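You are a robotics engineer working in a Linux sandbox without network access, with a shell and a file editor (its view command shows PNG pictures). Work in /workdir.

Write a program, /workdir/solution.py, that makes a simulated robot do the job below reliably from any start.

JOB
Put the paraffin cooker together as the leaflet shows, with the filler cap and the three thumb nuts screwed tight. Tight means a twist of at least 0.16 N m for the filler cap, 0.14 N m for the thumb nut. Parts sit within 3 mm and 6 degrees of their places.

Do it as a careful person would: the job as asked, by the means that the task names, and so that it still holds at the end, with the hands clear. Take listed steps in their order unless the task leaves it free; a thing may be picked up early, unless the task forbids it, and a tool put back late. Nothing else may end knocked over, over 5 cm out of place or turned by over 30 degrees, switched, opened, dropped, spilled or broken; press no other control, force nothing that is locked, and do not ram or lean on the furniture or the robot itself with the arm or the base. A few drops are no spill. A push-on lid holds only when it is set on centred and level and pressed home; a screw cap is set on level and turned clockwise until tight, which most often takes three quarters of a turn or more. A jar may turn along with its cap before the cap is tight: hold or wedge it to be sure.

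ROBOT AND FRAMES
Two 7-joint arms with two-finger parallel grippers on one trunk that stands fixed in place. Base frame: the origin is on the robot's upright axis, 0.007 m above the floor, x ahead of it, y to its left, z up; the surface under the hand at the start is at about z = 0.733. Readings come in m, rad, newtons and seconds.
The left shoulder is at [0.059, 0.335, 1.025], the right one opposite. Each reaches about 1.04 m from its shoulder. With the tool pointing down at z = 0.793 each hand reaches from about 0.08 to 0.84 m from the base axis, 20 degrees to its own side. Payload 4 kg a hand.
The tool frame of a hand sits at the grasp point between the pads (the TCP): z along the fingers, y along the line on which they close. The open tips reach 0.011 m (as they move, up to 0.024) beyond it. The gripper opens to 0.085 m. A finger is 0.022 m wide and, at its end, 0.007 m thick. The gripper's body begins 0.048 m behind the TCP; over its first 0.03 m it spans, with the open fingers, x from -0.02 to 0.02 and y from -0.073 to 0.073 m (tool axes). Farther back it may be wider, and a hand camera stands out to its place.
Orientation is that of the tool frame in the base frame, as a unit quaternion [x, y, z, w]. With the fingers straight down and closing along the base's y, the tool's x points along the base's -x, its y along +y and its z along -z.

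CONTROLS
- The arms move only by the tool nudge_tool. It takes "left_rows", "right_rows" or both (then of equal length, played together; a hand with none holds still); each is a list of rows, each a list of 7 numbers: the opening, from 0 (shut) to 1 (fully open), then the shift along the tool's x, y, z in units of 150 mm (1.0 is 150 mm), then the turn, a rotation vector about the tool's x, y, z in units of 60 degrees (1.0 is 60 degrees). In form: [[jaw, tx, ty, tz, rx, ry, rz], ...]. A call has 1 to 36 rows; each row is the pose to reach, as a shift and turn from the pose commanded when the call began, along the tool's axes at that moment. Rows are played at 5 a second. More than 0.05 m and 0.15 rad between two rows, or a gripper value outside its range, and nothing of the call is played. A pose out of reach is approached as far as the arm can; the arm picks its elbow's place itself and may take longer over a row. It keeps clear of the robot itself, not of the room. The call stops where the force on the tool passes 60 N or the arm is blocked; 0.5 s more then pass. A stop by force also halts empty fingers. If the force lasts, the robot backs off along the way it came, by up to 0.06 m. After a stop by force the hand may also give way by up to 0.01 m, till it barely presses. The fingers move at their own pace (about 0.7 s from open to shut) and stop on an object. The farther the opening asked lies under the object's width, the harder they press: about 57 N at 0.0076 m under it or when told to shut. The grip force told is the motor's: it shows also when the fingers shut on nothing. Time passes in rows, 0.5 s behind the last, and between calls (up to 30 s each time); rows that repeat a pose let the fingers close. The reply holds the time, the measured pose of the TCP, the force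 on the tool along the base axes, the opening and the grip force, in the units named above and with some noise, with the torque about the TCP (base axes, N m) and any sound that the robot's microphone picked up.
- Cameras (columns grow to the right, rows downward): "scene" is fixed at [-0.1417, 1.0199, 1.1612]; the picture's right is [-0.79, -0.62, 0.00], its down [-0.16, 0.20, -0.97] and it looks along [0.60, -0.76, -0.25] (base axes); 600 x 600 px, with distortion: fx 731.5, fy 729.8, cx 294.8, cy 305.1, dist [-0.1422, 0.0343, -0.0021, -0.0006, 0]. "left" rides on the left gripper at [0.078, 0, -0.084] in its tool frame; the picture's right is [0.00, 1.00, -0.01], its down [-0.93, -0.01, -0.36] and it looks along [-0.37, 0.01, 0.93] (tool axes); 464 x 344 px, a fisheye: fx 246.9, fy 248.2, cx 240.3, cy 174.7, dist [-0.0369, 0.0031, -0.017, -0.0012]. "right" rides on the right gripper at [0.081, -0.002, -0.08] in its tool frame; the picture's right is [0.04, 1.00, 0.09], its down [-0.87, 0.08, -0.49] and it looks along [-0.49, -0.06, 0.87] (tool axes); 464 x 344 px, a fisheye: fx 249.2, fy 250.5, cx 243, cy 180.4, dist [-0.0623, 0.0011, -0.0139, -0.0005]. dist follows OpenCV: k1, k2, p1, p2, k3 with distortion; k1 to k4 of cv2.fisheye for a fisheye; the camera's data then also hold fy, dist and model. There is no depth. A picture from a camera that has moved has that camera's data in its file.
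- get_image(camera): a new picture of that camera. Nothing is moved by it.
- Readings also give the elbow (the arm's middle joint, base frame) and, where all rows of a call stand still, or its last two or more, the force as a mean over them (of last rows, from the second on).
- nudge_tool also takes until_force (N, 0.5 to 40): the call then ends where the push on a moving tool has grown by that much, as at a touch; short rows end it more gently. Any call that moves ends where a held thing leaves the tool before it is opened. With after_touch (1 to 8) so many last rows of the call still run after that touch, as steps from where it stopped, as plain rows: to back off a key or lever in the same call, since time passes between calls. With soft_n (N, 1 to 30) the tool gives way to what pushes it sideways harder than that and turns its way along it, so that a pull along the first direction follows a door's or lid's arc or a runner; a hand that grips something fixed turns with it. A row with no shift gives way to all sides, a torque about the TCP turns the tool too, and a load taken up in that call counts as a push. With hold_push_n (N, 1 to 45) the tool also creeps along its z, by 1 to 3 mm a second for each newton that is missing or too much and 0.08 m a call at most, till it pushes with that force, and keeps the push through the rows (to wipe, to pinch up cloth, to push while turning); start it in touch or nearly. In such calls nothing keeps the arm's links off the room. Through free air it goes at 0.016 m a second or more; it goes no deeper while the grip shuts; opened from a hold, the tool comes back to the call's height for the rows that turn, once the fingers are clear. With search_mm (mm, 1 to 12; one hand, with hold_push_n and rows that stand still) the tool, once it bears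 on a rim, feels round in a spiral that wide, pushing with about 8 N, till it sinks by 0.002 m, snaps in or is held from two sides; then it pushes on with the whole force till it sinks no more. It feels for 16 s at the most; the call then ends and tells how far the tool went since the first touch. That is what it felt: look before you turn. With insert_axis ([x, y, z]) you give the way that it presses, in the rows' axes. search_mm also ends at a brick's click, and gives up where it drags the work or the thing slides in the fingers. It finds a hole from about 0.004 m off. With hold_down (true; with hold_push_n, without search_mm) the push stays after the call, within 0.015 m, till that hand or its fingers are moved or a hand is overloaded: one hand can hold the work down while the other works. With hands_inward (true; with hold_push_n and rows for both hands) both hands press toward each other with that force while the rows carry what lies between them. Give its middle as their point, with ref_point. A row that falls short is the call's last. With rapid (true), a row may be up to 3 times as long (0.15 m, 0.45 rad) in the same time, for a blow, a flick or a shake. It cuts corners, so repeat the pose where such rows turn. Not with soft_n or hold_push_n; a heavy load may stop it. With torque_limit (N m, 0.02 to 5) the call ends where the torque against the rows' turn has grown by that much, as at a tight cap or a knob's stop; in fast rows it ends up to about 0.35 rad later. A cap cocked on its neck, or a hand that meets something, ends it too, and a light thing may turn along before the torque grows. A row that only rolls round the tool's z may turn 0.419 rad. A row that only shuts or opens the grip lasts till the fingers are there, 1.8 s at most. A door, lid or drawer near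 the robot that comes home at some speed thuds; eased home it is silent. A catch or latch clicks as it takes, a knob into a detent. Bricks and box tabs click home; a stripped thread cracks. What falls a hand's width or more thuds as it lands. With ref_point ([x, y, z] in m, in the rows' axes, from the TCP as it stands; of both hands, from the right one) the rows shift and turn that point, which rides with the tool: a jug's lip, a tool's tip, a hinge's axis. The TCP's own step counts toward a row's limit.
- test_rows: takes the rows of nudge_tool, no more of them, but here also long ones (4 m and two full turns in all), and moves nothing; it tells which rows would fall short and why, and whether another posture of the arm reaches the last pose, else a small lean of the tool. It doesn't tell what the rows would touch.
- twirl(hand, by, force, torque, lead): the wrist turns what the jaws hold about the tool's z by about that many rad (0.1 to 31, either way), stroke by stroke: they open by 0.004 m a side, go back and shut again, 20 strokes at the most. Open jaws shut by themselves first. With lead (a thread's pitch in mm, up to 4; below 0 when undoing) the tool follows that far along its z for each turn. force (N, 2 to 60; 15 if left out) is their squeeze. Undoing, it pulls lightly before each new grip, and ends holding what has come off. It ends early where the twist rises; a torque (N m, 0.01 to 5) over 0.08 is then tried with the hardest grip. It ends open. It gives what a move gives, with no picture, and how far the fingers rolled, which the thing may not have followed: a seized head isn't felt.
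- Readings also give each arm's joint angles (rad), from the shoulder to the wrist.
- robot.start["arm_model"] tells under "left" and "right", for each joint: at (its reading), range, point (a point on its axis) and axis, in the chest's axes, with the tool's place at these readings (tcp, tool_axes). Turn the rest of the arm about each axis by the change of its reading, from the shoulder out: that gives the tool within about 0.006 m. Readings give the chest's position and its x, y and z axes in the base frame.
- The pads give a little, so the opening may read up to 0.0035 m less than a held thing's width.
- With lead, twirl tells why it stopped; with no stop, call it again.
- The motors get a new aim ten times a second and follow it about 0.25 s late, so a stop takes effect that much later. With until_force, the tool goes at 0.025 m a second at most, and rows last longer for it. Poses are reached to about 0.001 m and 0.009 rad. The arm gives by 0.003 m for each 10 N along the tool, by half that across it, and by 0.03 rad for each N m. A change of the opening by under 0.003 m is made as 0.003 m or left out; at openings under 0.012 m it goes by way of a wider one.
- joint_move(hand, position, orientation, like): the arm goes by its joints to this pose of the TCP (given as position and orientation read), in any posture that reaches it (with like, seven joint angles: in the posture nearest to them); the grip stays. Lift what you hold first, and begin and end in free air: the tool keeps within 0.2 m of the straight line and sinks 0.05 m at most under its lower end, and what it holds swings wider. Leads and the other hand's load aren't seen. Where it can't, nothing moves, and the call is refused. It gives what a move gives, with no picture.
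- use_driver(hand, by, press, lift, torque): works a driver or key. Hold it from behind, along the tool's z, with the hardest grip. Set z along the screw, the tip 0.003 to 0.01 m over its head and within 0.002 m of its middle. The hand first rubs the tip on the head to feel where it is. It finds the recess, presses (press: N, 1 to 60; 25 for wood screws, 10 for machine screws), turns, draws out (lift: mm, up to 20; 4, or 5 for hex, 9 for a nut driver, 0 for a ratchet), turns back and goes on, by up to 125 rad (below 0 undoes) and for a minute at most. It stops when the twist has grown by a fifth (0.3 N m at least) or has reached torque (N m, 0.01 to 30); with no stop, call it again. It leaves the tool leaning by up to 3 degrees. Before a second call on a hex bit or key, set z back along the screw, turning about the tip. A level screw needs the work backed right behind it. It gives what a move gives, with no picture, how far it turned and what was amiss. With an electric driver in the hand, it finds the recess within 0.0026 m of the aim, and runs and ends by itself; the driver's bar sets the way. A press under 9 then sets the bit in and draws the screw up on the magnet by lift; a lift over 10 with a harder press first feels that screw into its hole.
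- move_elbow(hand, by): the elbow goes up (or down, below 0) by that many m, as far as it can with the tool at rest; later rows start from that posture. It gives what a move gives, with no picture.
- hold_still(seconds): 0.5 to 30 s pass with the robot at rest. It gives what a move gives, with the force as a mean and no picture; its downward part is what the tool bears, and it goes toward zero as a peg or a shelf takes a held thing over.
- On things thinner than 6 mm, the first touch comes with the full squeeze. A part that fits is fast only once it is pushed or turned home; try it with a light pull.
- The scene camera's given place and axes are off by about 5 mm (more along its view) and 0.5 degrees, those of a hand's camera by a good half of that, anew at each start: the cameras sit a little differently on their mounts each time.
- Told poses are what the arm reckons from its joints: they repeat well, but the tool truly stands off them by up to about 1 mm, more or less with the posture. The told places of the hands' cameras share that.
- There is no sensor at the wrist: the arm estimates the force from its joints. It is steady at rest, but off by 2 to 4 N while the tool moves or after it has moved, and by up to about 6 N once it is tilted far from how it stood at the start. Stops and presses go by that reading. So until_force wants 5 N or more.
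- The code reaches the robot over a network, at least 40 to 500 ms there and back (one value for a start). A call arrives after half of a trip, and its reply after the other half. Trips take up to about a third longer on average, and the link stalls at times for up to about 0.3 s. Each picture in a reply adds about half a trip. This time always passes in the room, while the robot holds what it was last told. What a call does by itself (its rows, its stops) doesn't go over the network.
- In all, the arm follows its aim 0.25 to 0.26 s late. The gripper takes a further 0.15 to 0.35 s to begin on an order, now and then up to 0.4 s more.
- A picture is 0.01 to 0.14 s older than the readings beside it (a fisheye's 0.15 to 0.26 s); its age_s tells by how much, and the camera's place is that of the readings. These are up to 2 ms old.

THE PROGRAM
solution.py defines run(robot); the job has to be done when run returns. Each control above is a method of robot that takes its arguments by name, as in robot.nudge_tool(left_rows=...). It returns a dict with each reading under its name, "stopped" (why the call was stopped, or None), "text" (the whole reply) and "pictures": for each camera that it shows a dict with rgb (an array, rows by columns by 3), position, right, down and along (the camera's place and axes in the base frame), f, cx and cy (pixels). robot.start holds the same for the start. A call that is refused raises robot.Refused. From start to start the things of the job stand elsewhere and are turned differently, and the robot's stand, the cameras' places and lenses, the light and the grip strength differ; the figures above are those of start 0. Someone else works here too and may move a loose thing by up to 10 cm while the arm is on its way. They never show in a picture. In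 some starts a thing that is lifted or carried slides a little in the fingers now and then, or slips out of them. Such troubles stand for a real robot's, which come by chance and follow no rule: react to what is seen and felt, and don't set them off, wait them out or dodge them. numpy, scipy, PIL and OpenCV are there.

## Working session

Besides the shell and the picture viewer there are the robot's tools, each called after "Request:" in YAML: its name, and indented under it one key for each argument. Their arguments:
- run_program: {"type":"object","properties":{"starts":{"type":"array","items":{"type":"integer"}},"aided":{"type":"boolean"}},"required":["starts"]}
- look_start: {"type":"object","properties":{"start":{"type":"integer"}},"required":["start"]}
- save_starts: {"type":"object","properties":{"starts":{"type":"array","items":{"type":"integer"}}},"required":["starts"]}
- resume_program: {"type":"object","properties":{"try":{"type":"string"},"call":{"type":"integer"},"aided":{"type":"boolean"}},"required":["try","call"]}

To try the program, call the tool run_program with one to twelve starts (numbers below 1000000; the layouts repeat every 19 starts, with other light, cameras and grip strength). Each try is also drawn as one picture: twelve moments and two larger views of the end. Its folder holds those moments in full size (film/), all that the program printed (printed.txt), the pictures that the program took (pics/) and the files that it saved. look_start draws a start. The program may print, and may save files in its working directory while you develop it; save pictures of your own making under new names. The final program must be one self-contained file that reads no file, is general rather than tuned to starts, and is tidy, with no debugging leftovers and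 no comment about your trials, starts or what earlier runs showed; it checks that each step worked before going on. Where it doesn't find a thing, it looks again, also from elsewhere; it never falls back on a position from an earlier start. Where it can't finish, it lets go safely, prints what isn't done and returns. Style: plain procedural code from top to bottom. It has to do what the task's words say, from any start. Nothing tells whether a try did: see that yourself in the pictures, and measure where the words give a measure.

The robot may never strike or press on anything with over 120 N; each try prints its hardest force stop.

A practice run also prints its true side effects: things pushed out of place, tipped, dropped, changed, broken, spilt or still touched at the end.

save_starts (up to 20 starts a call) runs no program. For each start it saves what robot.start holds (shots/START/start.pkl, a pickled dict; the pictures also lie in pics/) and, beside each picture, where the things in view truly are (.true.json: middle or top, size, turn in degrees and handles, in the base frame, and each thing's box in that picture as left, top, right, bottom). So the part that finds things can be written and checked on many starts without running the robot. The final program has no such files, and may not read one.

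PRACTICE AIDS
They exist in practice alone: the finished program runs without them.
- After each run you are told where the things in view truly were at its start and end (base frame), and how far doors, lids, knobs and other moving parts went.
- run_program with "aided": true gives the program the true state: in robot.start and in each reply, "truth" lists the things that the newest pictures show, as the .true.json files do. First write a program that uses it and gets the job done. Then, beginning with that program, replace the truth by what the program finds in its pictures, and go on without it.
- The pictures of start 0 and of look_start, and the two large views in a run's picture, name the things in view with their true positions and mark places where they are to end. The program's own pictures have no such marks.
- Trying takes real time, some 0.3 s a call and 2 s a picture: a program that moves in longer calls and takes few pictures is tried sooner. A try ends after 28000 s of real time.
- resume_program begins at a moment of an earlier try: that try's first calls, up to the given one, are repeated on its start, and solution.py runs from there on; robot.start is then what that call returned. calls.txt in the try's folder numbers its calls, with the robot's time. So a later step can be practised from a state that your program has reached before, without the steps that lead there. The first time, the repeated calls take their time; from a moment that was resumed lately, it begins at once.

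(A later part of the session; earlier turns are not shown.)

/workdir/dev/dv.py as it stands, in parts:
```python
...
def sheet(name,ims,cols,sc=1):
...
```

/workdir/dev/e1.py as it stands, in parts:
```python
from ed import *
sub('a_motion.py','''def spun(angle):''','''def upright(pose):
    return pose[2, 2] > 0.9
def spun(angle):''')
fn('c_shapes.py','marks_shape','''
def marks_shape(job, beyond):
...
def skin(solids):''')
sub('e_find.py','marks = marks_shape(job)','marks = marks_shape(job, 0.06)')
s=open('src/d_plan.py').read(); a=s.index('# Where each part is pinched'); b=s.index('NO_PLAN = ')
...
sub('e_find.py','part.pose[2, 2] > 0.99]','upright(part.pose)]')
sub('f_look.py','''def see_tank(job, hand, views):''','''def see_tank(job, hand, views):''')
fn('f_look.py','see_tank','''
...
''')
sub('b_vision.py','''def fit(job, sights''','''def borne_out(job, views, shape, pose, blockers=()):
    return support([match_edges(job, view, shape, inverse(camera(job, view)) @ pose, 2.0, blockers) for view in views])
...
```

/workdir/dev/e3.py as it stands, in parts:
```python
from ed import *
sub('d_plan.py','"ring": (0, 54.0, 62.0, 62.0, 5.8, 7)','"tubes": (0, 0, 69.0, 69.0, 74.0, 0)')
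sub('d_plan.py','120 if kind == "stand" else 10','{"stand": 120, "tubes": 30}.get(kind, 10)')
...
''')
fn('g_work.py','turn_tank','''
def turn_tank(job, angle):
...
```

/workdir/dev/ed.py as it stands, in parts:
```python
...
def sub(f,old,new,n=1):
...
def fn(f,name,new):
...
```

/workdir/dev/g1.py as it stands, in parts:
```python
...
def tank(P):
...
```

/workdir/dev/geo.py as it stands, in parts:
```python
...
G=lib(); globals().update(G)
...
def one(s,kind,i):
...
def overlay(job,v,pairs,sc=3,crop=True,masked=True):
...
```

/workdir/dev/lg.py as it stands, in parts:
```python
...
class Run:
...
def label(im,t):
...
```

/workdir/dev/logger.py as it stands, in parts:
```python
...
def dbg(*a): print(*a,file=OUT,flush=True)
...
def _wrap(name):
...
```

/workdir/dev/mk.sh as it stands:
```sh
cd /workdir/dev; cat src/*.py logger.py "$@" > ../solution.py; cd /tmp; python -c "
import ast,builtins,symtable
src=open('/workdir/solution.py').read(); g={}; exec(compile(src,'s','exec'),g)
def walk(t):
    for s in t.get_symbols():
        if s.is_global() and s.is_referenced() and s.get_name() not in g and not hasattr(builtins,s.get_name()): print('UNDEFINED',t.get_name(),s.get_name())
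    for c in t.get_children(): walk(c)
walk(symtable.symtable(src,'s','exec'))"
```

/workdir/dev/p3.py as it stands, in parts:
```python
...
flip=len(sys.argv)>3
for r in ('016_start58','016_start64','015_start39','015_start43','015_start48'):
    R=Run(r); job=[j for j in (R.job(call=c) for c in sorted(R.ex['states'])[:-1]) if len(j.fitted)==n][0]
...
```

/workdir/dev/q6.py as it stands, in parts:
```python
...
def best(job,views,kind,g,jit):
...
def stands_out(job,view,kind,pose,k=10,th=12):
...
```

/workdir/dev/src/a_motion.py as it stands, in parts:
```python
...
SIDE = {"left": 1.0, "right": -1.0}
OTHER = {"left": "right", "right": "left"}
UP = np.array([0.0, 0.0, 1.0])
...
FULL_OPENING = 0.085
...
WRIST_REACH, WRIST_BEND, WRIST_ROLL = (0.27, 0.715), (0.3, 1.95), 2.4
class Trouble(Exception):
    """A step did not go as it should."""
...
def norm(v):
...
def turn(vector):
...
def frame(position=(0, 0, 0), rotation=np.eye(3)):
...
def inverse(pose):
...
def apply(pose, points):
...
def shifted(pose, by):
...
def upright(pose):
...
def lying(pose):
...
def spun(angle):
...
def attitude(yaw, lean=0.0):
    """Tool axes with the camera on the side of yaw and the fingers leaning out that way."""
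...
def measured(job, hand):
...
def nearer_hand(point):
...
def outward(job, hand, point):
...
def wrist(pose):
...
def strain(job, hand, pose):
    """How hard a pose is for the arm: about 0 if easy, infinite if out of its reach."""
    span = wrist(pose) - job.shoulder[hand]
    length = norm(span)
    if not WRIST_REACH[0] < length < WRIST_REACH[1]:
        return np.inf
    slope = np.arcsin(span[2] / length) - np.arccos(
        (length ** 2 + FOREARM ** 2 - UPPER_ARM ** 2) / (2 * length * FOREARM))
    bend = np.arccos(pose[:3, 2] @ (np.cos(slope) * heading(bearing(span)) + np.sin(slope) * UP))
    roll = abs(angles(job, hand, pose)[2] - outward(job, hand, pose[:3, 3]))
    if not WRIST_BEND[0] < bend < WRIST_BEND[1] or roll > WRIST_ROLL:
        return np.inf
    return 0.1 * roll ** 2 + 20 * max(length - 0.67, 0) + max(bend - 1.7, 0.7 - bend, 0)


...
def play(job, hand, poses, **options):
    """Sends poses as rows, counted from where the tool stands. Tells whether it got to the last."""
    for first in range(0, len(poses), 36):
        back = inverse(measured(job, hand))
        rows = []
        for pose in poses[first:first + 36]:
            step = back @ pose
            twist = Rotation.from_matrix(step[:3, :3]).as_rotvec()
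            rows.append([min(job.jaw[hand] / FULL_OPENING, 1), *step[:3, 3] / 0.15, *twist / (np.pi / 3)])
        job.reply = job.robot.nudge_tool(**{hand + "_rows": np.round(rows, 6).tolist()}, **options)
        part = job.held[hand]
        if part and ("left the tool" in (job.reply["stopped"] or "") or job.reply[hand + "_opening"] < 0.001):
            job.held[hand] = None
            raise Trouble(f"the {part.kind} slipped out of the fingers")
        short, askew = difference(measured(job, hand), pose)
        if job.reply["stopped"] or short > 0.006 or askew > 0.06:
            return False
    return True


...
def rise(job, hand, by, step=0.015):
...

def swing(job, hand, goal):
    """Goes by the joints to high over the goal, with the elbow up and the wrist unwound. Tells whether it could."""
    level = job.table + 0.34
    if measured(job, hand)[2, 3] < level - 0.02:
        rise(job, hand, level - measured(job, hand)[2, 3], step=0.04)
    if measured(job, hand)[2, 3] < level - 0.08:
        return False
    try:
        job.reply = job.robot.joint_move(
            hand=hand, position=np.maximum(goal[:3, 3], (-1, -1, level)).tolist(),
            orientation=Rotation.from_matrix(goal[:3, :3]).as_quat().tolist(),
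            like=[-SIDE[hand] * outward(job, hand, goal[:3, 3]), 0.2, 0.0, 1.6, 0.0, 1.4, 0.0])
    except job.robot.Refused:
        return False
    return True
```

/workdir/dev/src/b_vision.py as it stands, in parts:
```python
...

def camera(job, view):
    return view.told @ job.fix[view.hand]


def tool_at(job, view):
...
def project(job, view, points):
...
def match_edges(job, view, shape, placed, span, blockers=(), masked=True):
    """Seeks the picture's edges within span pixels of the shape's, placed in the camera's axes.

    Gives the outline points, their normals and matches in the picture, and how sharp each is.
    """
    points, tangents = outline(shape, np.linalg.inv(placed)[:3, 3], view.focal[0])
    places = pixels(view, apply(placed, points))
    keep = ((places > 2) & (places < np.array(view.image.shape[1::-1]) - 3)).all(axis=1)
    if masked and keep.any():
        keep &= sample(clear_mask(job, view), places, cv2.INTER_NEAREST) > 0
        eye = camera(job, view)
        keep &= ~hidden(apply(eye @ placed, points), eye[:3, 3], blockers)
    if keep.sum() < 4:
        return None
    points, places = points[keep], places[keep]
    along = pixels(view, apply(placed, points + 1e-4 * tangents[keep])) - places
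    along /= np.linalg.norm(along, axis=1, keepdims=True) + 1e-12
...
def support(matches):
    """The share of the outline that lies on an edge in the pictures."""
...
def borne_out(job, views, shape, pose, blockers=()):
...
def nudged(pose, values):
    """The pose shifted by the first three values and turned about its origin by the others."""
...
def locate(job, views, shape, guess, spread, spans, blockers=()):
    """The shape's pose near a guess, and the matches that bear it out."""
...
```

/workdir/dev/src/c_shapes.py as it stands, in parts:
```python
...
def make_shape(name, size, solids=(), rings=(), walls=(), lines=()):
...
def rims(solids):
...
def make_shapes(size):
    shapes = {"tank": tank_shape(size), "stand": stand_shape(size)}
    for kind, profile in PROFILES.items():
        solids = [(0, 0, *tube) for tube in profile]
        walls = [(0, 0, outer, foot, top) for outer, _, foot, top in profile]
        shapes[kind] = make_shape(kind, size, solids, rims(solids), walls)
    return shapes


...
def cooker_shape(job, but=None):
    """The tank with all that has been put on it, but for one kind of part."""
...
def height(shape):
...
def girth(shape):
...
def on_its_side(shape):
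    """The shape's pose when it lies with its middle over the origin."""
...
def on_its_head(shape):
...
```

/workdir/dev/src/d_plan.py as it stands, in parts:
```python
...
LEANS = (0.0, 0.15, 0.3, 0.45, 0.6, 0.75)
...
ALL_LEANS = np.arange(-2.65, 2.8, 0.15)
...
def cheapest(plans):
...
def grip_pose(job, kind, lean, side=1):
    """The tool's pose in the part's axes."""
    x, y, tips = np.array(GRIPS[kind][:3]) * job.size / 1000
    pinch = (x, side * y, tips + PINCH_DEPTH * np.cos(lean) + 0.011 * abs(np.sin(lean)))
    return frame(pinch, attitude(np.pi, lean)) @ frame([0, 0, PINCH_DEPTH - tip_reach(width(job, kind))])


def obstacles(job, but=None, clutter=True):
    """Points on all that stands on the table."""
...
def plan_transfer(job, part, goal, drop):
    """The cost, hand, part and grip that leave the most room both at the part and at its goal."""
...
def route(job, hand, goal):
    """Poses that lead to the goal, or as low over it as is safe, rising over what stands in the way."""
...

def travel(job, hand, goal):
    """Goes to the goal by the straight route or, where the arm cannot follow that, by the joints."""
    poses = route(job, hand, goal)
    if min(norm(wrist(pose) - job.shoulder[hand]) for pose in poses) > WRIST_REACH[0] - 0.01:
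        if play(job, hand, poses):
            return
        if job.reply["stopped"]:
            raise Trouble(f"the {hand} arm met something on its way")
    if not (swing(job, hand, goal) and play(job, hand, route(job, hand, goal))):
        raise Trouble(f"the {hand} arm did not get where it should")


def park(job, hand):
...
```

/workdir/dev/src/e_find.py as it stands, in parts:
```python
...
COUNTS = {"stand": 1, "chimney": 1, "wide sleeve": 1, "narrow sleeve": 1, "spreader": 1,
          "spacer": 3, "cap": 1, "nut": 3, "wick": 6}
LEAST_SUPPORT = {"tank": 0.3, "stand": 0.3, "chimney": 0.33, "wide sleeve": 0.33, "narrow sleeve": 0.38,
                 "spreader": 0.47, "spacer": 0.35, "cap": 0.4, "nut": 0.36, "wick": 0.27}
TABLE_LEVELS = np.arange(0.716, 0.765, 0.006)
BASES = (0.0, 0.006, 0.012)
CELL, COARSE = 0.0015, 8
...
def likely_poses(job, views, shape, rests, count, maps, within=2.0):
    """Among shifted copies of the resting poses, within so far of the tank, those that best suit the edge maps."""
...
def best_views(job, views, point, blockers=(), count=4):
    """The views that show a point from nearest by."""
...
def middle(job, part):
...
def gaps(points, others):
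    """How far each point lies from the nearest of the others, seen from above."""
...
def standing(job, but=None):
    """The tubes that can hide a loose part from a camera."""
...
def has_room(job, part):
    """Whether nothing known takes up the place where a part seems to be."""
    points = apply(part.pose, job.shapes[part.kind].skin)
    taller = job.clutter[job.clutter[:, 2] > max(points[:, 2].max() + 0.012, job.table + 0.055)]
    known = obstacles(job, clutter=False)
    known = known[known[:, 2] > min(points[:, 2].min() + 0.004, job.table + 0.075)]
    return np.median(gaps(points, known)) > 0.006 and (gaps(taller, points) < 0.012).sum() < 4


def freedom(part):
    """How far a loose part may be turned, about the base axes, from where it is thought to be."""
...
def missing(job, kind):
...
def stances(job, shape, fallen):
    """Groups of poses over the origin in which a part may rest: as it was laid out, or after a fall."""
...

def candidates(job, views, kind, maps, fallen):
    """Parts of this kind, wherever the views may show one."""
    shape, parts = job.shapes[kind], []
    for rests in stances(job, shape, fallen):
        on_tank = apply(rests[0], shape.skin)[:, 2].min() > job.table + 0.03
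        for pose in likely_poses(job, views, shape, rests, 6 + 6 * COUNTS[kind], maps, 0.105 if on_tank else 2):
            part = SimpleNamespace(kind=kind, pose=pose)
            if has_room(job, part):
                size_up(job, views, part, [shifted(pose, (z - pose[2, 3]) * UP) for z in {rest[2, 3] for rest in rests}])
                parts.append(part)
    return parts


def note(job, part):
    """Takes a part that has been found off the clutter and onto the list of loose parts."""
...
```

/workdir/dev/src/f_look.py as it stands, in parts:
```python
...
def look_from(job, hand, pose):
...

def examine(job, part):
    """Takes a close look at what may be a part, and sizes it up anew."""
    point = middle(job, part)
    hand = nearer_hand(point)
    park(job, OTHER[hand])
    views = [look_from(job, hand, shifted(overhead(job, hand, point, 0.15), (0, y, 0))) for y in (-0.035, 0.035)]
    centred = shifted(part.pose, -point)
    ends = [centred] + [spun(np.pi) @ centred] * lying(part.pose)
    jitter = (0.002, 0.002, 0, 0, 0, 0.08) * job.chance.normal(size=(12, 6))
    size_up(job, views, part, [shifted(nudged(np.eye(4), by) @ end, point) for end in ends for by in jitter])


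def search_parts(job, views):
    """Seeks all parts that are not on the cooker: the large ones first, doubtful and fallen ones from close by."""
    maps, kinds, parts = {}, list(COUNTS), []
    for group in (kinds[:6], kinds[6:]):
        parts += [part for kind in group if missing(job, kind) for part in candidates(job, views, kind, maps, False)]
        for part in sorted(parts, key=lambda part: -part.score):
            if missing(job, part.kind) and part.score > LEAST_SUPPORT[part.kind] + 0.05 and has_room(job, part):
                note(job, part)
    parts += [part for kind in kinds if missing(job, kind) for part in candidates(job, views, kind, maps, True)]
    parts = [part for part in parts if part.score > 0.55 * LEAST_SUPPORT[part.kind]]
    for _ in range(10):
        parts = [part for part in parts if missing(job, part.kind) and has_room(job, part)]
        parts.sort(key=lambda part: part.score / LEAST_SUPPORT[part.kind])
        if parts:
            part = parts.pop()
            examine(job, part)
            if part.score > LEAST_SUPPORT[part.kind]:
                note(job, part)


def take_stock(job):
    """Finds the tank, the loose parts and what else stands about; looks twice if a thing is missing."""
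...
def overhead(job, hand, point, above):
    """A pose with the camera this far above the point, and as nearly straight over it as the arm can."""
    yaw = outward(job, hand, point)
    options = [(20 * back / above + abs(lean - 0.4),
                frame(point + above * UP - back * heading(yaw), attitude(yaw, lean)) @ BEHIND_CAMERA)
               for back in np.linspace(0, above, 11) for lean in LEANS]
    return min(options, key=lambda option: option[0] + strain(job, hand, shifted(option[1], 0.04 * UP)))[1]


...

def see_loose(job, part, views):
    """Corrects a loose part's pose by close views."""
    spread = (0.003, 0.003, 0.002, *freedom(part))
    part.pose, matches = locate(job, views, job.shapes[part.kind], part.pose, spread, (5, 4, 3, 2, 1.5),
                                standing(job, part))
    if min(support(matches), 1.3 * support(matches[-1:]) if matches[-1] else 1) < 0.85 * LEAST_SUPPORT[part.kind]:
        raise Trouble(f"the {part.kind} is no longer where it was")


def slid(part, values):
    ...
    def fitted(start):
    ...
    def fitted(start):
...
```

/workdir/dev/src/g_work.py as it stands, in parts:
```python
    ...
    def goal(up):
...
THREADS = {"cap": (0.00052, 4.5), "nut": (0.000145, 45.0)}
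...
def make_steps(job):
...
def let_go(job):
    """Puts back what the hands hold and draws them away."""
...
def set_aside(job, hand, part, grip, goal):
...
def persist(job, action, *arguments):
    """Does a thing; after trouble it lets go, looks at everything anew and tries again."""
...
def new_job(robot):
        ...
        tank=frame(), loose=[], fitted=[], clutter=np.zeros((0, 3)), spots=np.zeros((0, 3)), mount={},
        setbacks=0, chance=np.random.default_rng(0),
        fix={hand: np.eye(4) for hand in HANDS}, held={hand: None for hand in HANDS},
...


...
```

View /workdir/v/a.png

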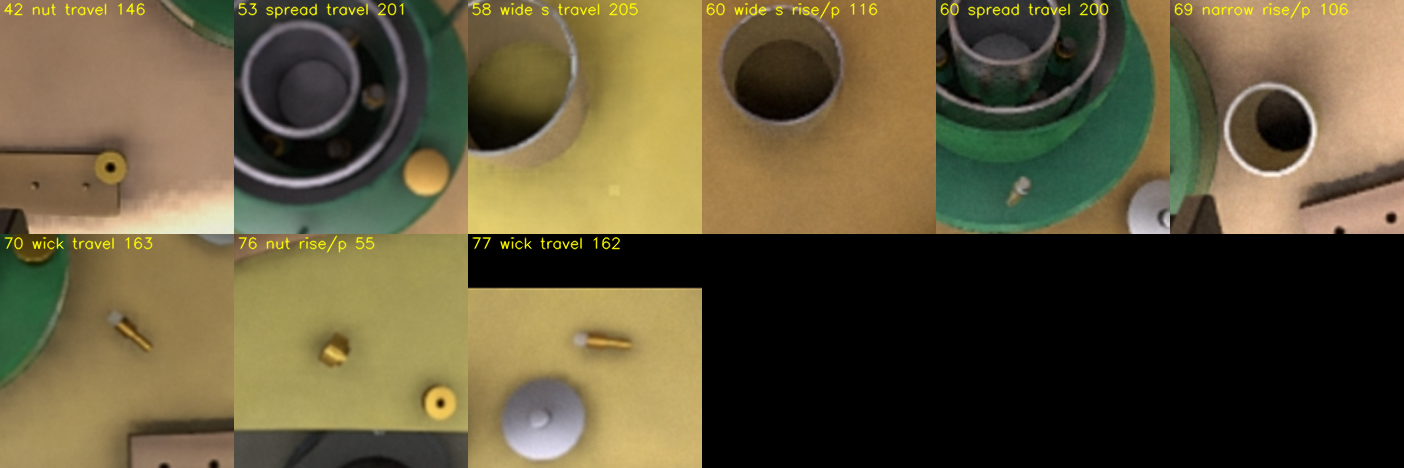

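```bash
cd /workdir/dev && export OMP_NUM_THREADS=1 && cp -r src src_017 && cat ed.py && python - <<'E'
from ed import *
sub('a_motion.py',"20 * max(length - 0.67, 0) +","20 * max(length - 0.67, 0.31 - length, 0) +")
sub('a_motion.py',"""            job.held[hand] = None
            raise""","""            job.held[hand] = None
            job.dropped.add(part.kind)
            raise""")
fn('a_motion.py','swing','''def swing(job, hand, goal):
    """Goes by the joints to high over the goal, with the elbow up and the wrist unwound. Tells whether it could."""
    level = job.table + 0.34
    if measured(job, hand)[2, 3] < level - 0.02:
        rise(job, hand, level - measured(job, hand)[2, 3], step=0.04)
    if measured(job, hand)[2, 3] < level - 0.08:
        return False
    x, y, yaw = angles(job, hand, goal)
    stops = [frame(np.maximum(goal[:3, 3], (-1, -1, level)), turn([share * x, share * y, 0]) @ attitude(yaw))
             for share in (1, 0.7, 0.4, 0)]
    stop = min(stops, key=lambda pose: strain(job, hand, pose))
    try:
        job.reply = job.robot.joint_move(
            hand=hand, position=stop[:3, 3].tolist(), orientation=Rotation.from_matrix(stop[:3, :3]).as_quat().tolist(),
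            like=[-SIDE[hand] * outward(job, hand, goal[:3, 3]), 0.2, 0.0, 1.6, 0.0, 1.4, 0.0])
    except job.robot.Refused:
        return False
    return True
''')
fn('d_plan.py','travel','''def travel(job, hand, goal):
    """Goes to the goal by the straight route or, where the arm cannot follow that, first by the joints."""
    poses = route(job, hand, goal)
    if min(norm(wrist(pose) - job.shoulder[hand]) for pose in poses) > WRIST_REACH[0] - 0.02:
        if play(job, hand, poses):
            return
        if job.reply["stopped"]:
            raise Trouble(f"the {hand} arm met something on its way")
    swing(job, hand, goal)
    if not play(job, hand, route(job, hand, goal)):
        raise Trouble(f"the {hand} arm did not get where it should")
''')
sub('d_plan.py',"PINCH_DEPTH * np.cos(lean) +","PINCH_DEPTH * abs(np.cos(lean)) +")
sub('f_look.py',"""for back in np.linspace(0, above, 11) for lean in LEANS]
    return min(options, key=lambda option: option[0] + strain(job, hand, shifted(option[1], 0.04 * UP)))[1]""",
"""for back in np.linspace(-0.5 * above, above, 16) for lean in (-0.15, *LEANS) if lean - back / above < 0.47]
    return min(options, key=lambda option: option[0] + max(
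        strain(job, hand, shifted(option[1], up * UP)) for up in (0, 0.04)))[1]""")
sub('f_look.py',"(20 * back / above +","(20 * abs(back) / above +")
sub('g_work.py',"setbacks=0, chance","setbacks=0, dropped=set(), chance")
fn('e_find.py','size_up','''def stands_out(job, views, part):
    """What a small part's colour says for it, from 0 to 1.5: a true one has colours that do not occur round it."""
    shape = job.shapes[part.kind]
    if girth(shape) > 0.02:
        return 1.0
    for view in best_views(job, views, middle(job, part), count=1):
        outside = np.ones(view.image.shape[:2], np.uint8)
        cv2.fillConvexPoly(outside, cv2.convexHull(np.int32(project(job, view, apply(part.pose, shape.skin)).round())), 0)
        away = cv2.distanceTransform(outside, cv2.DIST_L2, 3) * norm((view.told - part.pose)[:3, 3]) / view.focal[0]
        own, near = view.image[outside == 0], view.image[abs(away - 0.006) < 0.003]
        return 1.5 * np.mean(KDTree(near).query(own, [len(near) // 100 + 1])[0] > 12)
    return 0.0


def size_up(job, views, part, guesses):
    """Puts the part at the pose, near one of the guesses and not sunk into the table, that the views bear out best."""
    shape, blockers, tries = job.shapes[part.kind], standing(job, part), []
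    views = best_views(job, views, middle(job, part) + 0.01 * UP, blockers, 5)
    for part.pose in guesses:
        pose, matches = locate(job, views, shape, part.pose, (0.002, 0.002, 0.002, *freedom(part)), (3, 2, 1.5), blockers)
        sunk = job.table - apply(pose, shape.skin)[:, 2].min()
        tries.append((support(matches) - 100 * max(sunk - 0.002, 0), pose))
    part.score, part.pose = max(tries, key=lambda result: result[0])
''')
fn('e_find.py','stances','''def stances(shape):
    """Groups of poses in which a part may rest over the origin: as it was laid out, and then after a fall."""
    groups = [[spun(angle) for angle in np.radians(range(0, 120 if shape.name == "stand" else 1, 8))]]
    if shape.name not in ("stand", "spreader"):
        angles = np.radians(range(0, 360, 10) if height(shape) < 0.05 else range(0, 180, 5))
        groups.append([spun(angle) @ on_its_side(shape) for angle in angles])
    return groups + [[on_its_head(shape)]] * (shape.name in THREADS)
''')
fn('e_find.py','candidates','''def laid_out(job, views, kind, maps):
    """Upright parts of this kind, wherever the views may show one."""
    shape, parts = job.shapes[kind], []
    levels = [job.table + z for z in BASES if z == 0 or girth(shape) < 0.04]
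    rests = [shifted(pose, z * UP) for z in levels for pose in stances(shape)[0]]
    for pose in likely_poses(job, views, shape, rests, 6 + 6 * COUNTS[kind], maps):
        part = SimpleNamespace(kind=kind, pose=pose)
        if has_room(job, part):
            size_up(job, views, part, [shifted(pose, (z - pose[2, 3]) * UP) for z in levels])
            parts.append(part)
    return parts


def fallen(job, views, kind, maps):
    """Parts of this kind that may have fallen onto the table, onto a holder or onto the tank."""
    shape, parts = job.shapes[kind], []
    for z in FLOORS if girth(shape) < 0.04 else FLOORS[:1]:
        for group in stances(shape):
            rests = [shifted(pose, (job.table + z) * UP) for pose in group]
            poses = likely_poses(job, views, shape, rests, 300, maps, 0.105 if z == FLOORS[-1] else 2)
            found = [SimpleNamespace(kind=kind, pose=pose) for pose in poses]
            for part in [part for part in found if stands_out(job, views, part) > 0.5 and has_room(job, part)][:10]:
                size_up(job, views, part, [part.pose])
                parts.append(part)
    return parts
''')
sub('e_find.py',"BASES = (0.0, 0.006, 0.012)","BASES, FLOORS = (0.0, 0.006, 0.012), (0.0, 0.012, 0.025, 0.06)")
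fn('f_look.py','examine','''def examine(job, part):
    """Takes a close look at what may be a part, and finds out how it rests."""
    shape, point = job.shapes[part.kind], middle(job, part)
    hand = nearer_hand(point)
    park(job, OTHER[hand])
    job.jaw[hand] = FULL_OPENING
    views = [look_from(job, hand, overhead(job, hand, point + (0, y, 0), 0.15)) for y in (-0.035, 0.035)]
    base = apply(part.pose, shape.skin)[:, 2].min() - job.table
    spots = [frame((*point[:2], job.table + z)) for z in FLOORS if abs(z - base) < 0.016]
    size_up(job, views, part, [part.pose] + [spot @ pose for spot in spots for group in stances(shape) for pose in group])
    centre = frame(middle(job, part))
    jitter = (0.002, 0.002, 0.001, *2 * np.array(freedom(part))) * job.chance.normal(size=(30, 6))
    size_up(job, views, part, [part.pose] + [nudged(centre, by) @ inverse(centre) @ part.pose for by in jitter])
    part.score *= stands_out(job, views, part)
''')
fn('f_look.py','search_parts','''def search_parts(job, views):
    """Seeks all parts that are not on the cooker: the large ones first, doubtful and fallen ones from close by."""
    maps, kinds, parts = {}, list(COUNTS), []
    for group in (kinds[:6], kinds[6:]):
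        parts += [part for kind in group if missing(job, kind) for part in laid_out(job, views, kind, maps)]
        for part in sorted(parts, key=lambda part: -part.score):
            sure = part.score > LEAST_SUPPORT[part.kind] + 0.05 and part.kind not in job.dropped & set(THREADS)
            if sure and missing(job, part.kind) and has_room(job, part):
                note(job, part)
    parts += [part for kind in kinds if missing(job, kind) for part in fallen(job, views, kind, maps)]
    for part in parts:
        part.score *= stands_out(job, views, part) / LEAST_SUPPORT[part.kind] if missing(job, part.kind) else 0
    parts = sorted((part for part in parts if part.score > 0.45), key=lambda part: part.score)
    for _ in range(10):
        parts = [part for part in parts if missing(job, part.kind) and has_room(job, part)]
        if parts:
            part = parts.pop()
            examine(job, part)
            if part.score > LEAST_SUPPORT[part.kind] * (1 - 0.05 * job.setbacks):
                note(job, part)
''')
sub('f_look.py',"""    if min(support(matches), 1.3 * support(matches[-1:]) if matches[-1] else 1) < 0.85 * LEAST_SUPPORT[part.kind]:""",
"""    least = LEAST_SUPPORT[part.kind] * (0.85 if upright(part.pose) else 0.5)
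    if min(support(matches), 1.3 * support(matches[-1:]) if matches[-1] else 1) < least:""")
E
cat > q8.py <<'E'
# offline: rank the fallen candidates in the survey after the drops, and refit old close views
from lg import *
import time,re
for run in sys.argv[1:]:
    R=Run(run); idx=[i for i,p in enumerate(R.L) if 'survey' in p['tag'] and i>42][:36]; idx+=list(range(idx[-1]+1,idx[-1]+4))
    job=R.job(idx[-1]); job.dropped={'nut'}; views=[R.view(i) for i in idx]
    job.clutter=pickle.loads(R.ex['states'][min(k for k in R.ex['states'] if k>=R.L[idx[-1]]['call'])])['clutter']; job.loose=[]
    out=[]
    def ex(job,part):
        out.append('%s %s z%.0f %s %.2f'%(part.kind,middle(job,part)[:2].round(3),1000*(middle(job,part)[2]-job.table),'L' if lying(part.pose) else 'U' if upright(part.pose) else 'H',part.score)); part.score=1
    G['examine']=ex; t=time.time(); search_parts(job,views); print(run,'%.0fs'%(time.time()-t),'; '.join(out),[k for k in COUNTS if missing(job,k)],flush=True)
E
python q8.py 017_start76 017_start80 017_start85 017_start79 > /tmp/a1 & python q8.py 017_start77 017_start88 017_start83 >/tmp/a2; wait; cat /tmp/a1 /tmp/a2
```

```text
import re
def sub(f,old,new,n=1):
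    p='/workdir/dev/src/'+f; s=open(p).read(); assert s.count(old)==n,(f,old,s.count(old)); open(p,'w').write(s.replace(old,new))
def fn(f,name,new):
    p='/workdir/dev/src/'+f; s=open(p).read()
    m=re.search(r'^def '+name+r'\(.*?(?=^\S|\Z)',s,re.S|re.M) if 0 else None
    a=re.search(r'^def '+name+r'\(',s,re.M).start(); b=re.compile(r'\n\n\n\S').search(s,a); b=b.start() if b else len(s.rstrip('\n'))
    new=new.strip('\n')
    open(p,'w').write(s[:a]+new+s[b:] if new else s[:a]+s[b:].lstrip('\n'))
017_start76 108s nut [0.392 0.134] z7 U 2.74; nut [0.537 0.156] z19 U 2.31; wick [ 0.537 -0.519] z6 L 1.69; wick [0.558 0.474] z6 L 1.42; wick [ 0.523 -0.385] z6 L 1.32; spacer [ 0.488 -0.085] z9 L 1.20; nut [0.392 0.134] z20 H 1.13 []
017_start80 107s nut [0.457 0.186] z7 U 2.63; nut [0.564 0.618] z7 U 2.62; nut [0.756 0.293] z7 U 2.42; wick [ 0.545 -0.071] z6 L 1.70; wick [0.577 0.155] z6 L 1.58; wick [ 0.6   -0.499] z6 L 1.48; spacer [0.7   0.288] z6 L 1.41 []
017_start85 113s nut [0.433 0.133] z7 U 2.55; nut [0.638 0.049] z8 U 2.47; wick [0.598 0.152] z7 L 1.92; wick [ 0.67  -0.033] z6 L 1.83; wick [0.534 0.492] z7 L 1.43; spacer [0.717 0.14 ] z10 L 1.16; nut [0.433 0.134] z21 H 1.09 []
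017_start79 49s nut [0.592 0.305] z6 U 2.51; nut [0.482 0.022] z7 U 2.26; nut [ 0.504 -0.04 ] z7 U 1.98 []
017_start77 107s nut [ 0.336 -0.063] z7 U 2.51; nut [0.507 0.304] z7 U 2.36; nut [ 0.336 -0.063] z18 U 1.27; spacer [0.718 0.362] z5 L 1.12; wick [ 0.393 -0.61 ] z7 L 1.08; wick [ 0.519 -0.439] z6 L 1.04; wick [0.49  0.138] z7 L 0.55 []
017_start88 50s nut [0.7   0.244] z6 U 2.54; nut [0.396 0.127] z7 U 2.48; nut [0.397 0.127] z18 U 1.61 []
017_start83 47s nut [0.62  0.107] z6 U 2.20; nut [0.604 0.322] z6 U 1.70; nut [ 0.693 -0.508] z11 L 1.02 []
```

```bash
cd /workdir/dev && export OMP_NUM_THREADS=1 && python - <<'E'
from ed import *
sub('e_find.py',"""    known = known[known[:, 2] > min(points[:, 2].min() + 0.004, job.table + 0.075)]
""","""    known = known[known[:, 2] > job.table + (0.065 if points[:, 2].min() > job.table + 0.045 else 0.004)]
""")
sub('f_look.py',"if part.score > 0.45)","if part.score > 0.3)")
E
python q8.py 017_start76 017_start85 > /tmp/a1 & python q8.py 017_start77 017_start88 >/tmp/a2; wait; cat /tmp/a1 /tmp/a2 | sed -E 's/(wick|spacer)[^;]*;//g'
cat > q9.py <<'E'
from lg import *
ims=[]
for run,i,kind,c in [('017_start76',309,'nut',(0.421,0.216)),('017_start85',451,'nut',(0.759,-0.065)),('017_start77',114,'wick',(0.393,-0.611)),('017_start77',120,'wick',(0.489,0.138)),('017_start76',111,'wick',(0.557,0.474)),('017_start79',97,'nut',(0.504,-0.041)),('017_start83',99,'nut',(0.62,0.107)),('017_start88',98,'nut',(0.699,0.245)),('017_start83',101,'nut',(0.603,0.323)),('017_start79',93,'cap',(0.582,-0.348)),('017_start83',97,'cap',(0.628,-0.272)),('017_start88',94,'cap',(0.451,-0.203))]:
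    R=Run(run); job=R.job(i); views=[R.view(i),R.view(i+1)]; it=iter(views); G['look_from']=lambda *a: next(it); G['park']=lambda *a:0
    job.loose=[p for p in job.loose if norm(p.pose[:2,3]-c)>0.01]
    part=NS(kind=kind,pose=frame((*c,job.table))); examine(job,part); shape=job.shapes[kind]; c=middle(job,part)
    v=views[0]; im=overlay(job,v,[(shape,inverse(camera(job,v))@part.pose)],sc=3,crop=False)
    p=(project(job,v,c[None])[0]*3).astype(int); im=np.pad(im,((120,120),(120,120),(0,0)))[p[1]:p[1]+240,p[0]:p[0]+240]
    ims.append(label(im,f'{run[-2:]} {part.score:.2f} az{part.pose[2,2]:.2f} z{1000*(c[2]-job.table):.1f}'))
sheet('a',ims,6)
E
python q9.py
```

```text
017_start76 111s nut [0.392 0.134] z7 U 2.74; nut [0.537 0.156] z19 U 2.31;     nut [0.42  0.217] z18 H 0.66 []
017_start85 104s nut [0.433 0.133] z7 U 2.55; nut [0.638 0.049] z8 U 2.47;     nut [ 0.759 -0.064] z11 L 0.95 []
017_start77 108s nut [ 0.336 -0.063] z7 U 2.51; nut [0.507 0.304] z7 U 2.36;    nut [0.486 0.143] z24 L 0.70; wick [ 0.981 -0.126] z32 U 0.47 []
017_start88 49s nut [0.7   0.244] z6 U 2.54; nut [0.396 0.127] z7 U 2.48; nut [0.714 0.34 ] z7 U 0.81 []
```

View /workdir/v/a.png

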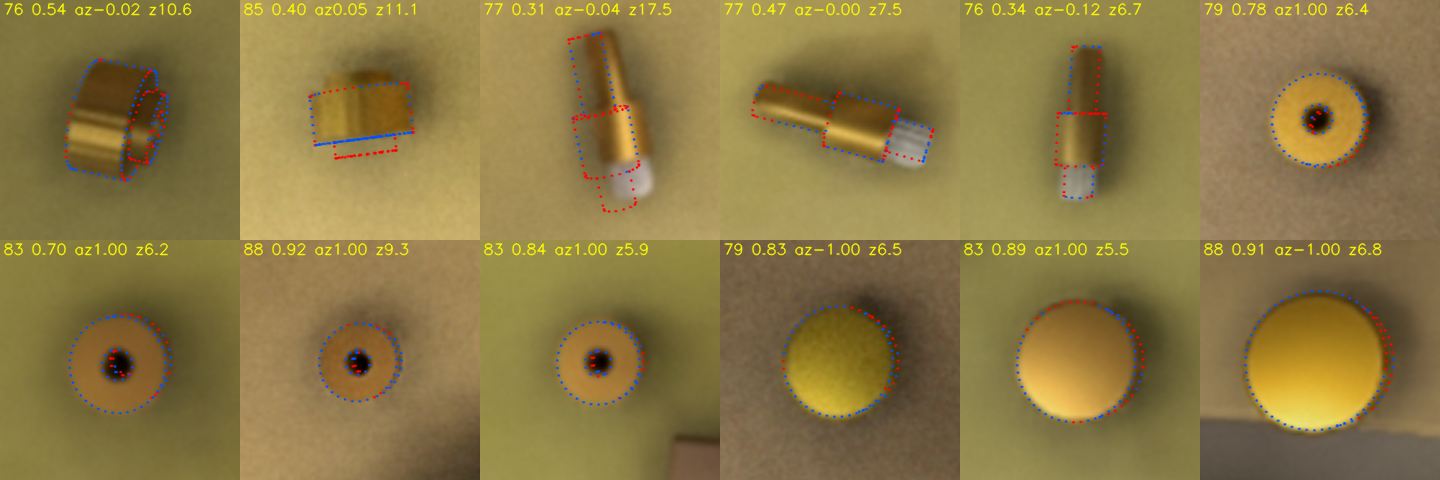

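```bash
cd /workdir/dev && export OMP_NUM_THREADS=1 && cat > q9.py <<'E'
from lg import *
ims=[];ims2=[]
def unshaded(view):
    hue=np.log(view.image+8); hue-=hue.mean(axis=2,keepdims=True)
    return NS(**{**vars(view),'image':120+250*cv2.GaussianBlur(hue,(0,0),0.6)})
su=size_up
G['size_up']=lambda job,views,part,g: su(job,views+[unshaded(v) for v in views],part,g)
for run,i,kind,c in [('017_start76',309,'nut',(0.421,0.216)),('017_start85',451,'nut',(0.759,-0.065)),('017_start77',114,'wick',(0.393,-0.611)),('017_start77',120,'wick',(0.489,0.138)),('017_start76',111,'wick',(0.557,0.474)),('017_start80',112,'wick',(0.599,-0.499))]:
    R=Run(run); job=R.job(i); views=[R.view(i),R.view(i+1)]; it=iter(views); G['look_from']=lambda *a: next(it); G['park']=lambda *a:0
    job.loose=[p for p in job.loose if norm(middle(job,p)[:2]-c)>0.01]
    part=NS(kind=kind,pose=frame((*c,job.table))); examine(job,part); shape=job.shapes[kind]; c=middle(job,part)
    v=unshaded(views[0]); v.rgb=np.uint8(np.clip(128+(v.image-np.median(v.image,(0,1))),0,255)); im=overlay(job,v,[(shape,inverse(camera(job,v))@part.pose)],sc=3,crop=False)
    p=(project(job,v,c[None])[0]*3).astype(int); im=np.pad(im,((120,120),(120,120),(0,0)))[p[1]:p[1]+240,p[0]:p[0]+240]
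    ims.append(label(im,f'{run[-2:]} {part.score:.2f} az{part.pose[2,2]:.2f} z{1000*(c[2]-job.table):.1f}'))
sheet('a',ims,6)
E
python q9.py
```

```text
(no output)
```

View /workdir/v/a.png

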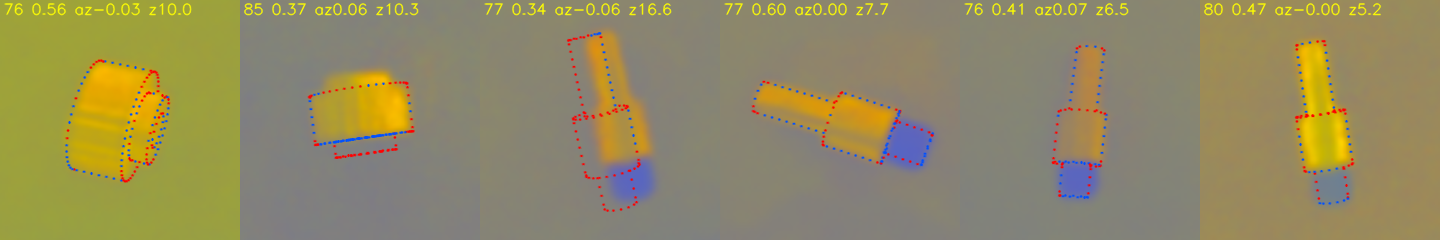

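```bash
cd /workdir/dev && export OMP_NUM_THREADS=1 && cat > q10.py <<'E'
from lg import *
from collections import defaultdict
D=defaultdict(list)
for run in ['016_start58','016_start64']:
    R=Run(run)
    for i,p in enumerate(R.L):
        if i<42: continue
        job=R.job(i); v=R.view(i); tag=p['tag'].replace('look_from/','').split('/')[0]
        if tag=='pick':
            q=min(job.loose,key=lambda q:norm((q.pose-R.L[i]['tools'][p['hand']])[:2,3])); D['pick '+q.kind].append(borne_out(job,[v],job.shapes[q.kind],q.pose))
        if tag=='put': 
            D['tank'].append(borne_out(job,[v],cooker_shape(job),job.tank)); q=job.held[p['hand']]
            D['held '+q.kind].append(borne_out(job,[v],job.shapes[q.kind],tool_at(job,v)@q.pose))
    job=R.job(43)
    for q in job.loose: D['far '+q.kind].append(borne_out(job,best_views(job,[R.view(i) for i in range(42)],middle(job,q),count=5),job.shapes[q.kind],q.pose))
print(' '.join('%s %.2f'%(k[:9],np.mean(D[k])) for k in sorted(D)))
E
python q10.py; python - <<'E'
from ed import *
sub('b_vision.py',"""    keep = ((places > 2) & (places < np.array(view.image.shape[1::-1]) - 3)).all(axis=1)
""","""    keep = np.isin(np.arange(len(places)), np.unique(places // 1.5 @ (1, 1000), return_index=True)[1])
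    keep &= ((places > 2) & (places < np.array(view.image.shape[1::-1]) - 3)).all(axis=1)
""")
sub('b_vision.py',"def camera(job, view):",'''def with_hues(views):
    """The views, and copies of them that show the hue alone, without light and shade."""
    logs = [cv2.GaussianBlur(np.log(view.image + 8), (0, 0), 0.6) for view in views]
    return views + [SimpleNamespace(**{**vars(view), "image": 120 + 250 * (log - log.mean(axis=2, keepdims=True))})
                    for view, log in zip(views, logs)]


def camera(job, view):''')
sub('f_look.py',"views = [look_from(job, hand, overhead(job, hand, point + (0, y, 0), 0.15)) for y in (-0.035, 0.035)]","views = with_hues([look_from(job, hand, overhead(job, hand, point + (0, y, 0), 0.15)) for y in (-0.035, 0.035)])")
sub('f_look.py',"""    parts += [part for kind in kinds if missing(job, kind) for part in fallen(job, views, kind, maps)]
""","""    maps, views = {}, with_hues(views)
    parts += [part for kind in kinds if missing(job, kind) for part in fallen(job, views, kind, maps)]
""")
fn('f_look.py','see_loose','''def see_loose(job, part, views):
    """Corrects a loose part's pose by close views."""
    spread = (0.003, 0.003, 0.002, *freedom(part))
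    views, share = (views, 0.85) if upright(part.pose) else (with_hues(views), 0.5)
    part.pose, matches = locate(job, views, job.shapes[part.kind], part.pose, spread, (5, 4, 3, 2, 1.5),
                                standing(job, part))
    if min(support(matches), 1.3 * support(matches[-1:]) if matches[-1] else 1) < share * LEAST_SUPPORT[part.kind]:
        raise Trouble(f"the {part.kind} is no longer where it was")
''')
s=open('q9.py').read().replace("G['size_up']=","_=");open('q9.py','w').write(s)
E
python q10.py; python q9.py
```

```text
Traceback (most recent call last):
  File "/workdir/dev/q10.py", line 10, in <module>
    q=min(job.loose,key=lambda q:norm((q.pose-R.L[i]['tools'][p['hand']])[:2,3])); D['pick '+q.kind].append(borne_out(job,[v],job.shapes[q.kind],q.pose))
ValueError: min() iterable argument is empty
Traceback (most recent call last):
  File "/workdir/dev/q10.py", line 10, in <module>
    q=min(job.loose,key=lambda q:norm((q.pose-R.L[i]['tools'][p['hand']])[:2,3])); D['pick '+q.kind].append(borne_out(job,[v],job.shapes[q.kind],q.pose))
ValueError: min() iterable argument is empty
```

```bash
cd /workdir/dev && export OMP_NUM_THREADS=1 && sed -i "s/if tag=='pick':/if tag=='pick' and not job.held[p['hand']]:/; s/^D=defaultdict(list)/D=defaultdict(list)\nif len(sys.argv)>1: exec(open('src_017\/b_vision.py').read(),G)/" q10.py && python q10.py old; python q10.py
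```

```text
far cap 0.67 far chimn 0.53 far narro 0.71 far nut 0.63 far space 0.65 far sprea 0.76 far stand 0.69 far wick 0.50 far wide  0.61 held cap 0.60 held chim 0.53 held narr 0.62 held nut 0.60 held spac 0.55 held spre 0.66 held stan 0.71 held wick 0.35 held wide 0.74 pick cap 0.51 pick chim 0.49 pick narr 0.57 pick nut 0.50 pick spac 0.48 pick spre 0.74 pick stan 0.63 pick wick 0.46 pick wide 0.46 tank 0.54
far cap 0.68 far chimn 0.54 far narro 0.72 far nut 0.67 far space 0.65 far sprea 0.74 far stand 0.71 far wick 0.51 far wide  0.61 held cap 0.60 held chim 0.54 held narr 0.63 held nut 0.62 held spac 0.54 held spre 0.63 held stan 0.72 held wick 0.35 held wide 0.74 pick cap 0.51 pick chim 0.49 pick narr 0.57 pick nut 0.51 pick spac 0.48 pick spre 0.73 pick stan 0.63 pick wick 0.45 pick wide 0.47 tank 0.55
```

View /workdir/v/a.png

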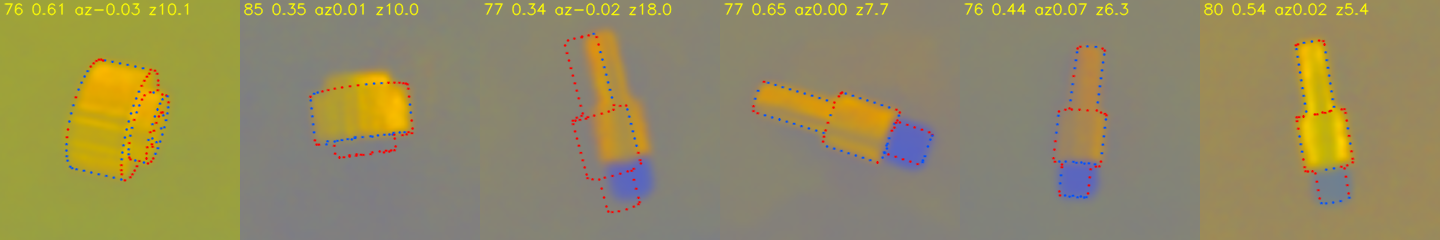

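```bash
cd /workdir/dev && export OMP_NUM_THREADS=1 && python - <<'E'
from ed import *
sub('e_find.py',"def size_up(job, views, part, guesses):","def size_up(job, views, part, guesses, spans=(3, 2, 1.5)):")
sub('e_find.py',"*freedom(part)), (3, 2, 1.5), blockers)","*freedom(part)), spans, blockers)")
fn('f_look.py','examine','''def examine(job, part):
    """Takes a close look at what may be a part, and finds out how it rests."""
    shape, point = job.shapes[part.kind], middle(job, part)
    hand = nearer_hand(point)
    park(job, OTHER[hand])
    job.jaw[hand] = FULL_OPENING
    views = with_hues([look_from(job, hand, overhead(job, hand, point + (0, y, 0), 0.15)) for y in (-0.035, 0.035)])
    base = apply(part.pose, shape.skin)[:, 2].min() - job.table
    rests = [shifted(pose, (job.table + z) * UP)
             for z in FLOORS if abs(z - base) < 0.016 for group in stances(shape) for pose in group]
    for _ in range(3):
        places = (middle(job, part) + 0.0015 * job.chance.normal(size=(len(rests), 3))) * (1, 1, 0)
        size_up(job, views, part, [part.pose, *map(shifted, rests, places)], (7, 5, 3, 2, 1.5))
    part.score *= stands_out(job, views, part)
''')
E
time python q9.py
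```

```text
real	0m45.983s
user	0m45.024s
sys	0m0.928s
```

View /workdir/v/a.png

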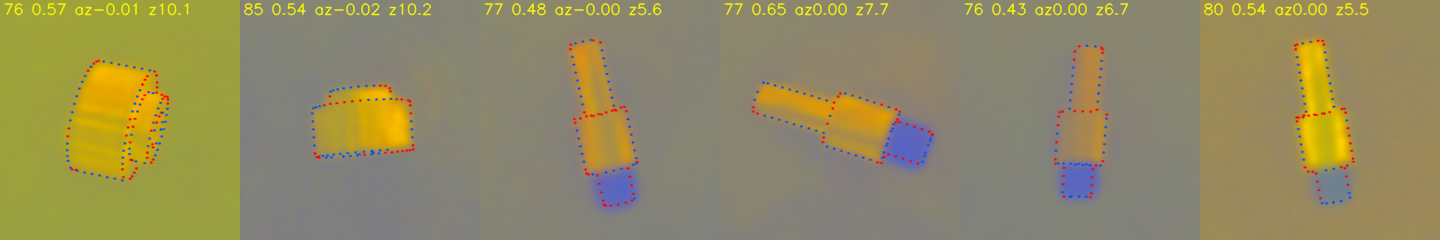

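```bash
cd /workdir/dev && export OMP_NUM_THREADS=1 && python - <<'E'
from ed import *
sub('c_shapes.py',"""        shapes[kind] = make_shape(kind, size, solids, rims(solids), walls)""","""        shapes[kind] = make_shape(kind, size, solids, rims(solids) + [(0, 0, 10.2, 0)] * (kind == "cap"), walls)""")
E
cat > t_flip.py <<'E'
def lay(job,part,stance):
    global LYING_LEANS
    keep=LYING_LEANS; LYING_LEANS=ALL_LEANS
    room=np.minimum(job.spots[:,2],gaps(job.spots,obstacles(job))); sp=job.spots[(room>0.04)&(np.hypot(*job.spots[:,:2].T)<0.8)]
    plans=[]
    for x,y,_ in job.chance.permutation(sp)[:40]:
        goal=frame((x,y,job.table))@spun(job.chance.uniform(0,6.28))@stance
        c,*p=plan_transfer(job,part,goal,0.06); plans.append((c,*p,goal))
    LYING_LEANS=keep
    c,*plan=cheapest(plans); job.dropped.add(part.kind)
    if c==np.inf: return dbg('NOLAY',part.kind)
    try: set_aside(job,*plan); dbg('DROPPED',part.kind,middle(job,part).round(3),part.pose[:3,2].round(2))
    except (Trouble,job.robot.Refused) as e: dbg('TROUBLE',e); let_go(job)
@_wrap('assemble')
def _a(g,job):
    persist(job,make_steps)
    nuts=[p for p in job.loose if p.kind=='nut']; cap=[p for p in job.loose if p.kind=='cap']
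    for p in nuts[:2]+cap:
        lay(job,p,on_its_side(job.shapes[p.kind]))
        b=p.pose; examine(job,p)
        if p is not nuts[0]:
            if p.pose[:3,2]@b[:3,2]<-0.5: p.pose=b; dbg('WRONGWAY')
            lay(job,p,on_its_head(job.shapes[p.kind]))
    let_go(job); take_stock(job)
    steps=make_steps(job); steps=steps[:1]+steps[-3:]
    globals()['make_steps']=lambda job,m=make_steps: steps+m(job)[1:-3]
    for step in steps:
        persist(job,fit_part,step)
        if step.kind=='cap': persist(job,screw,job.fitted[-1],step)
ATTEMPTS=3
_wrap('run')(_guard)
E
sh mk.sh t_flip.py
```

```text
(no output)
```

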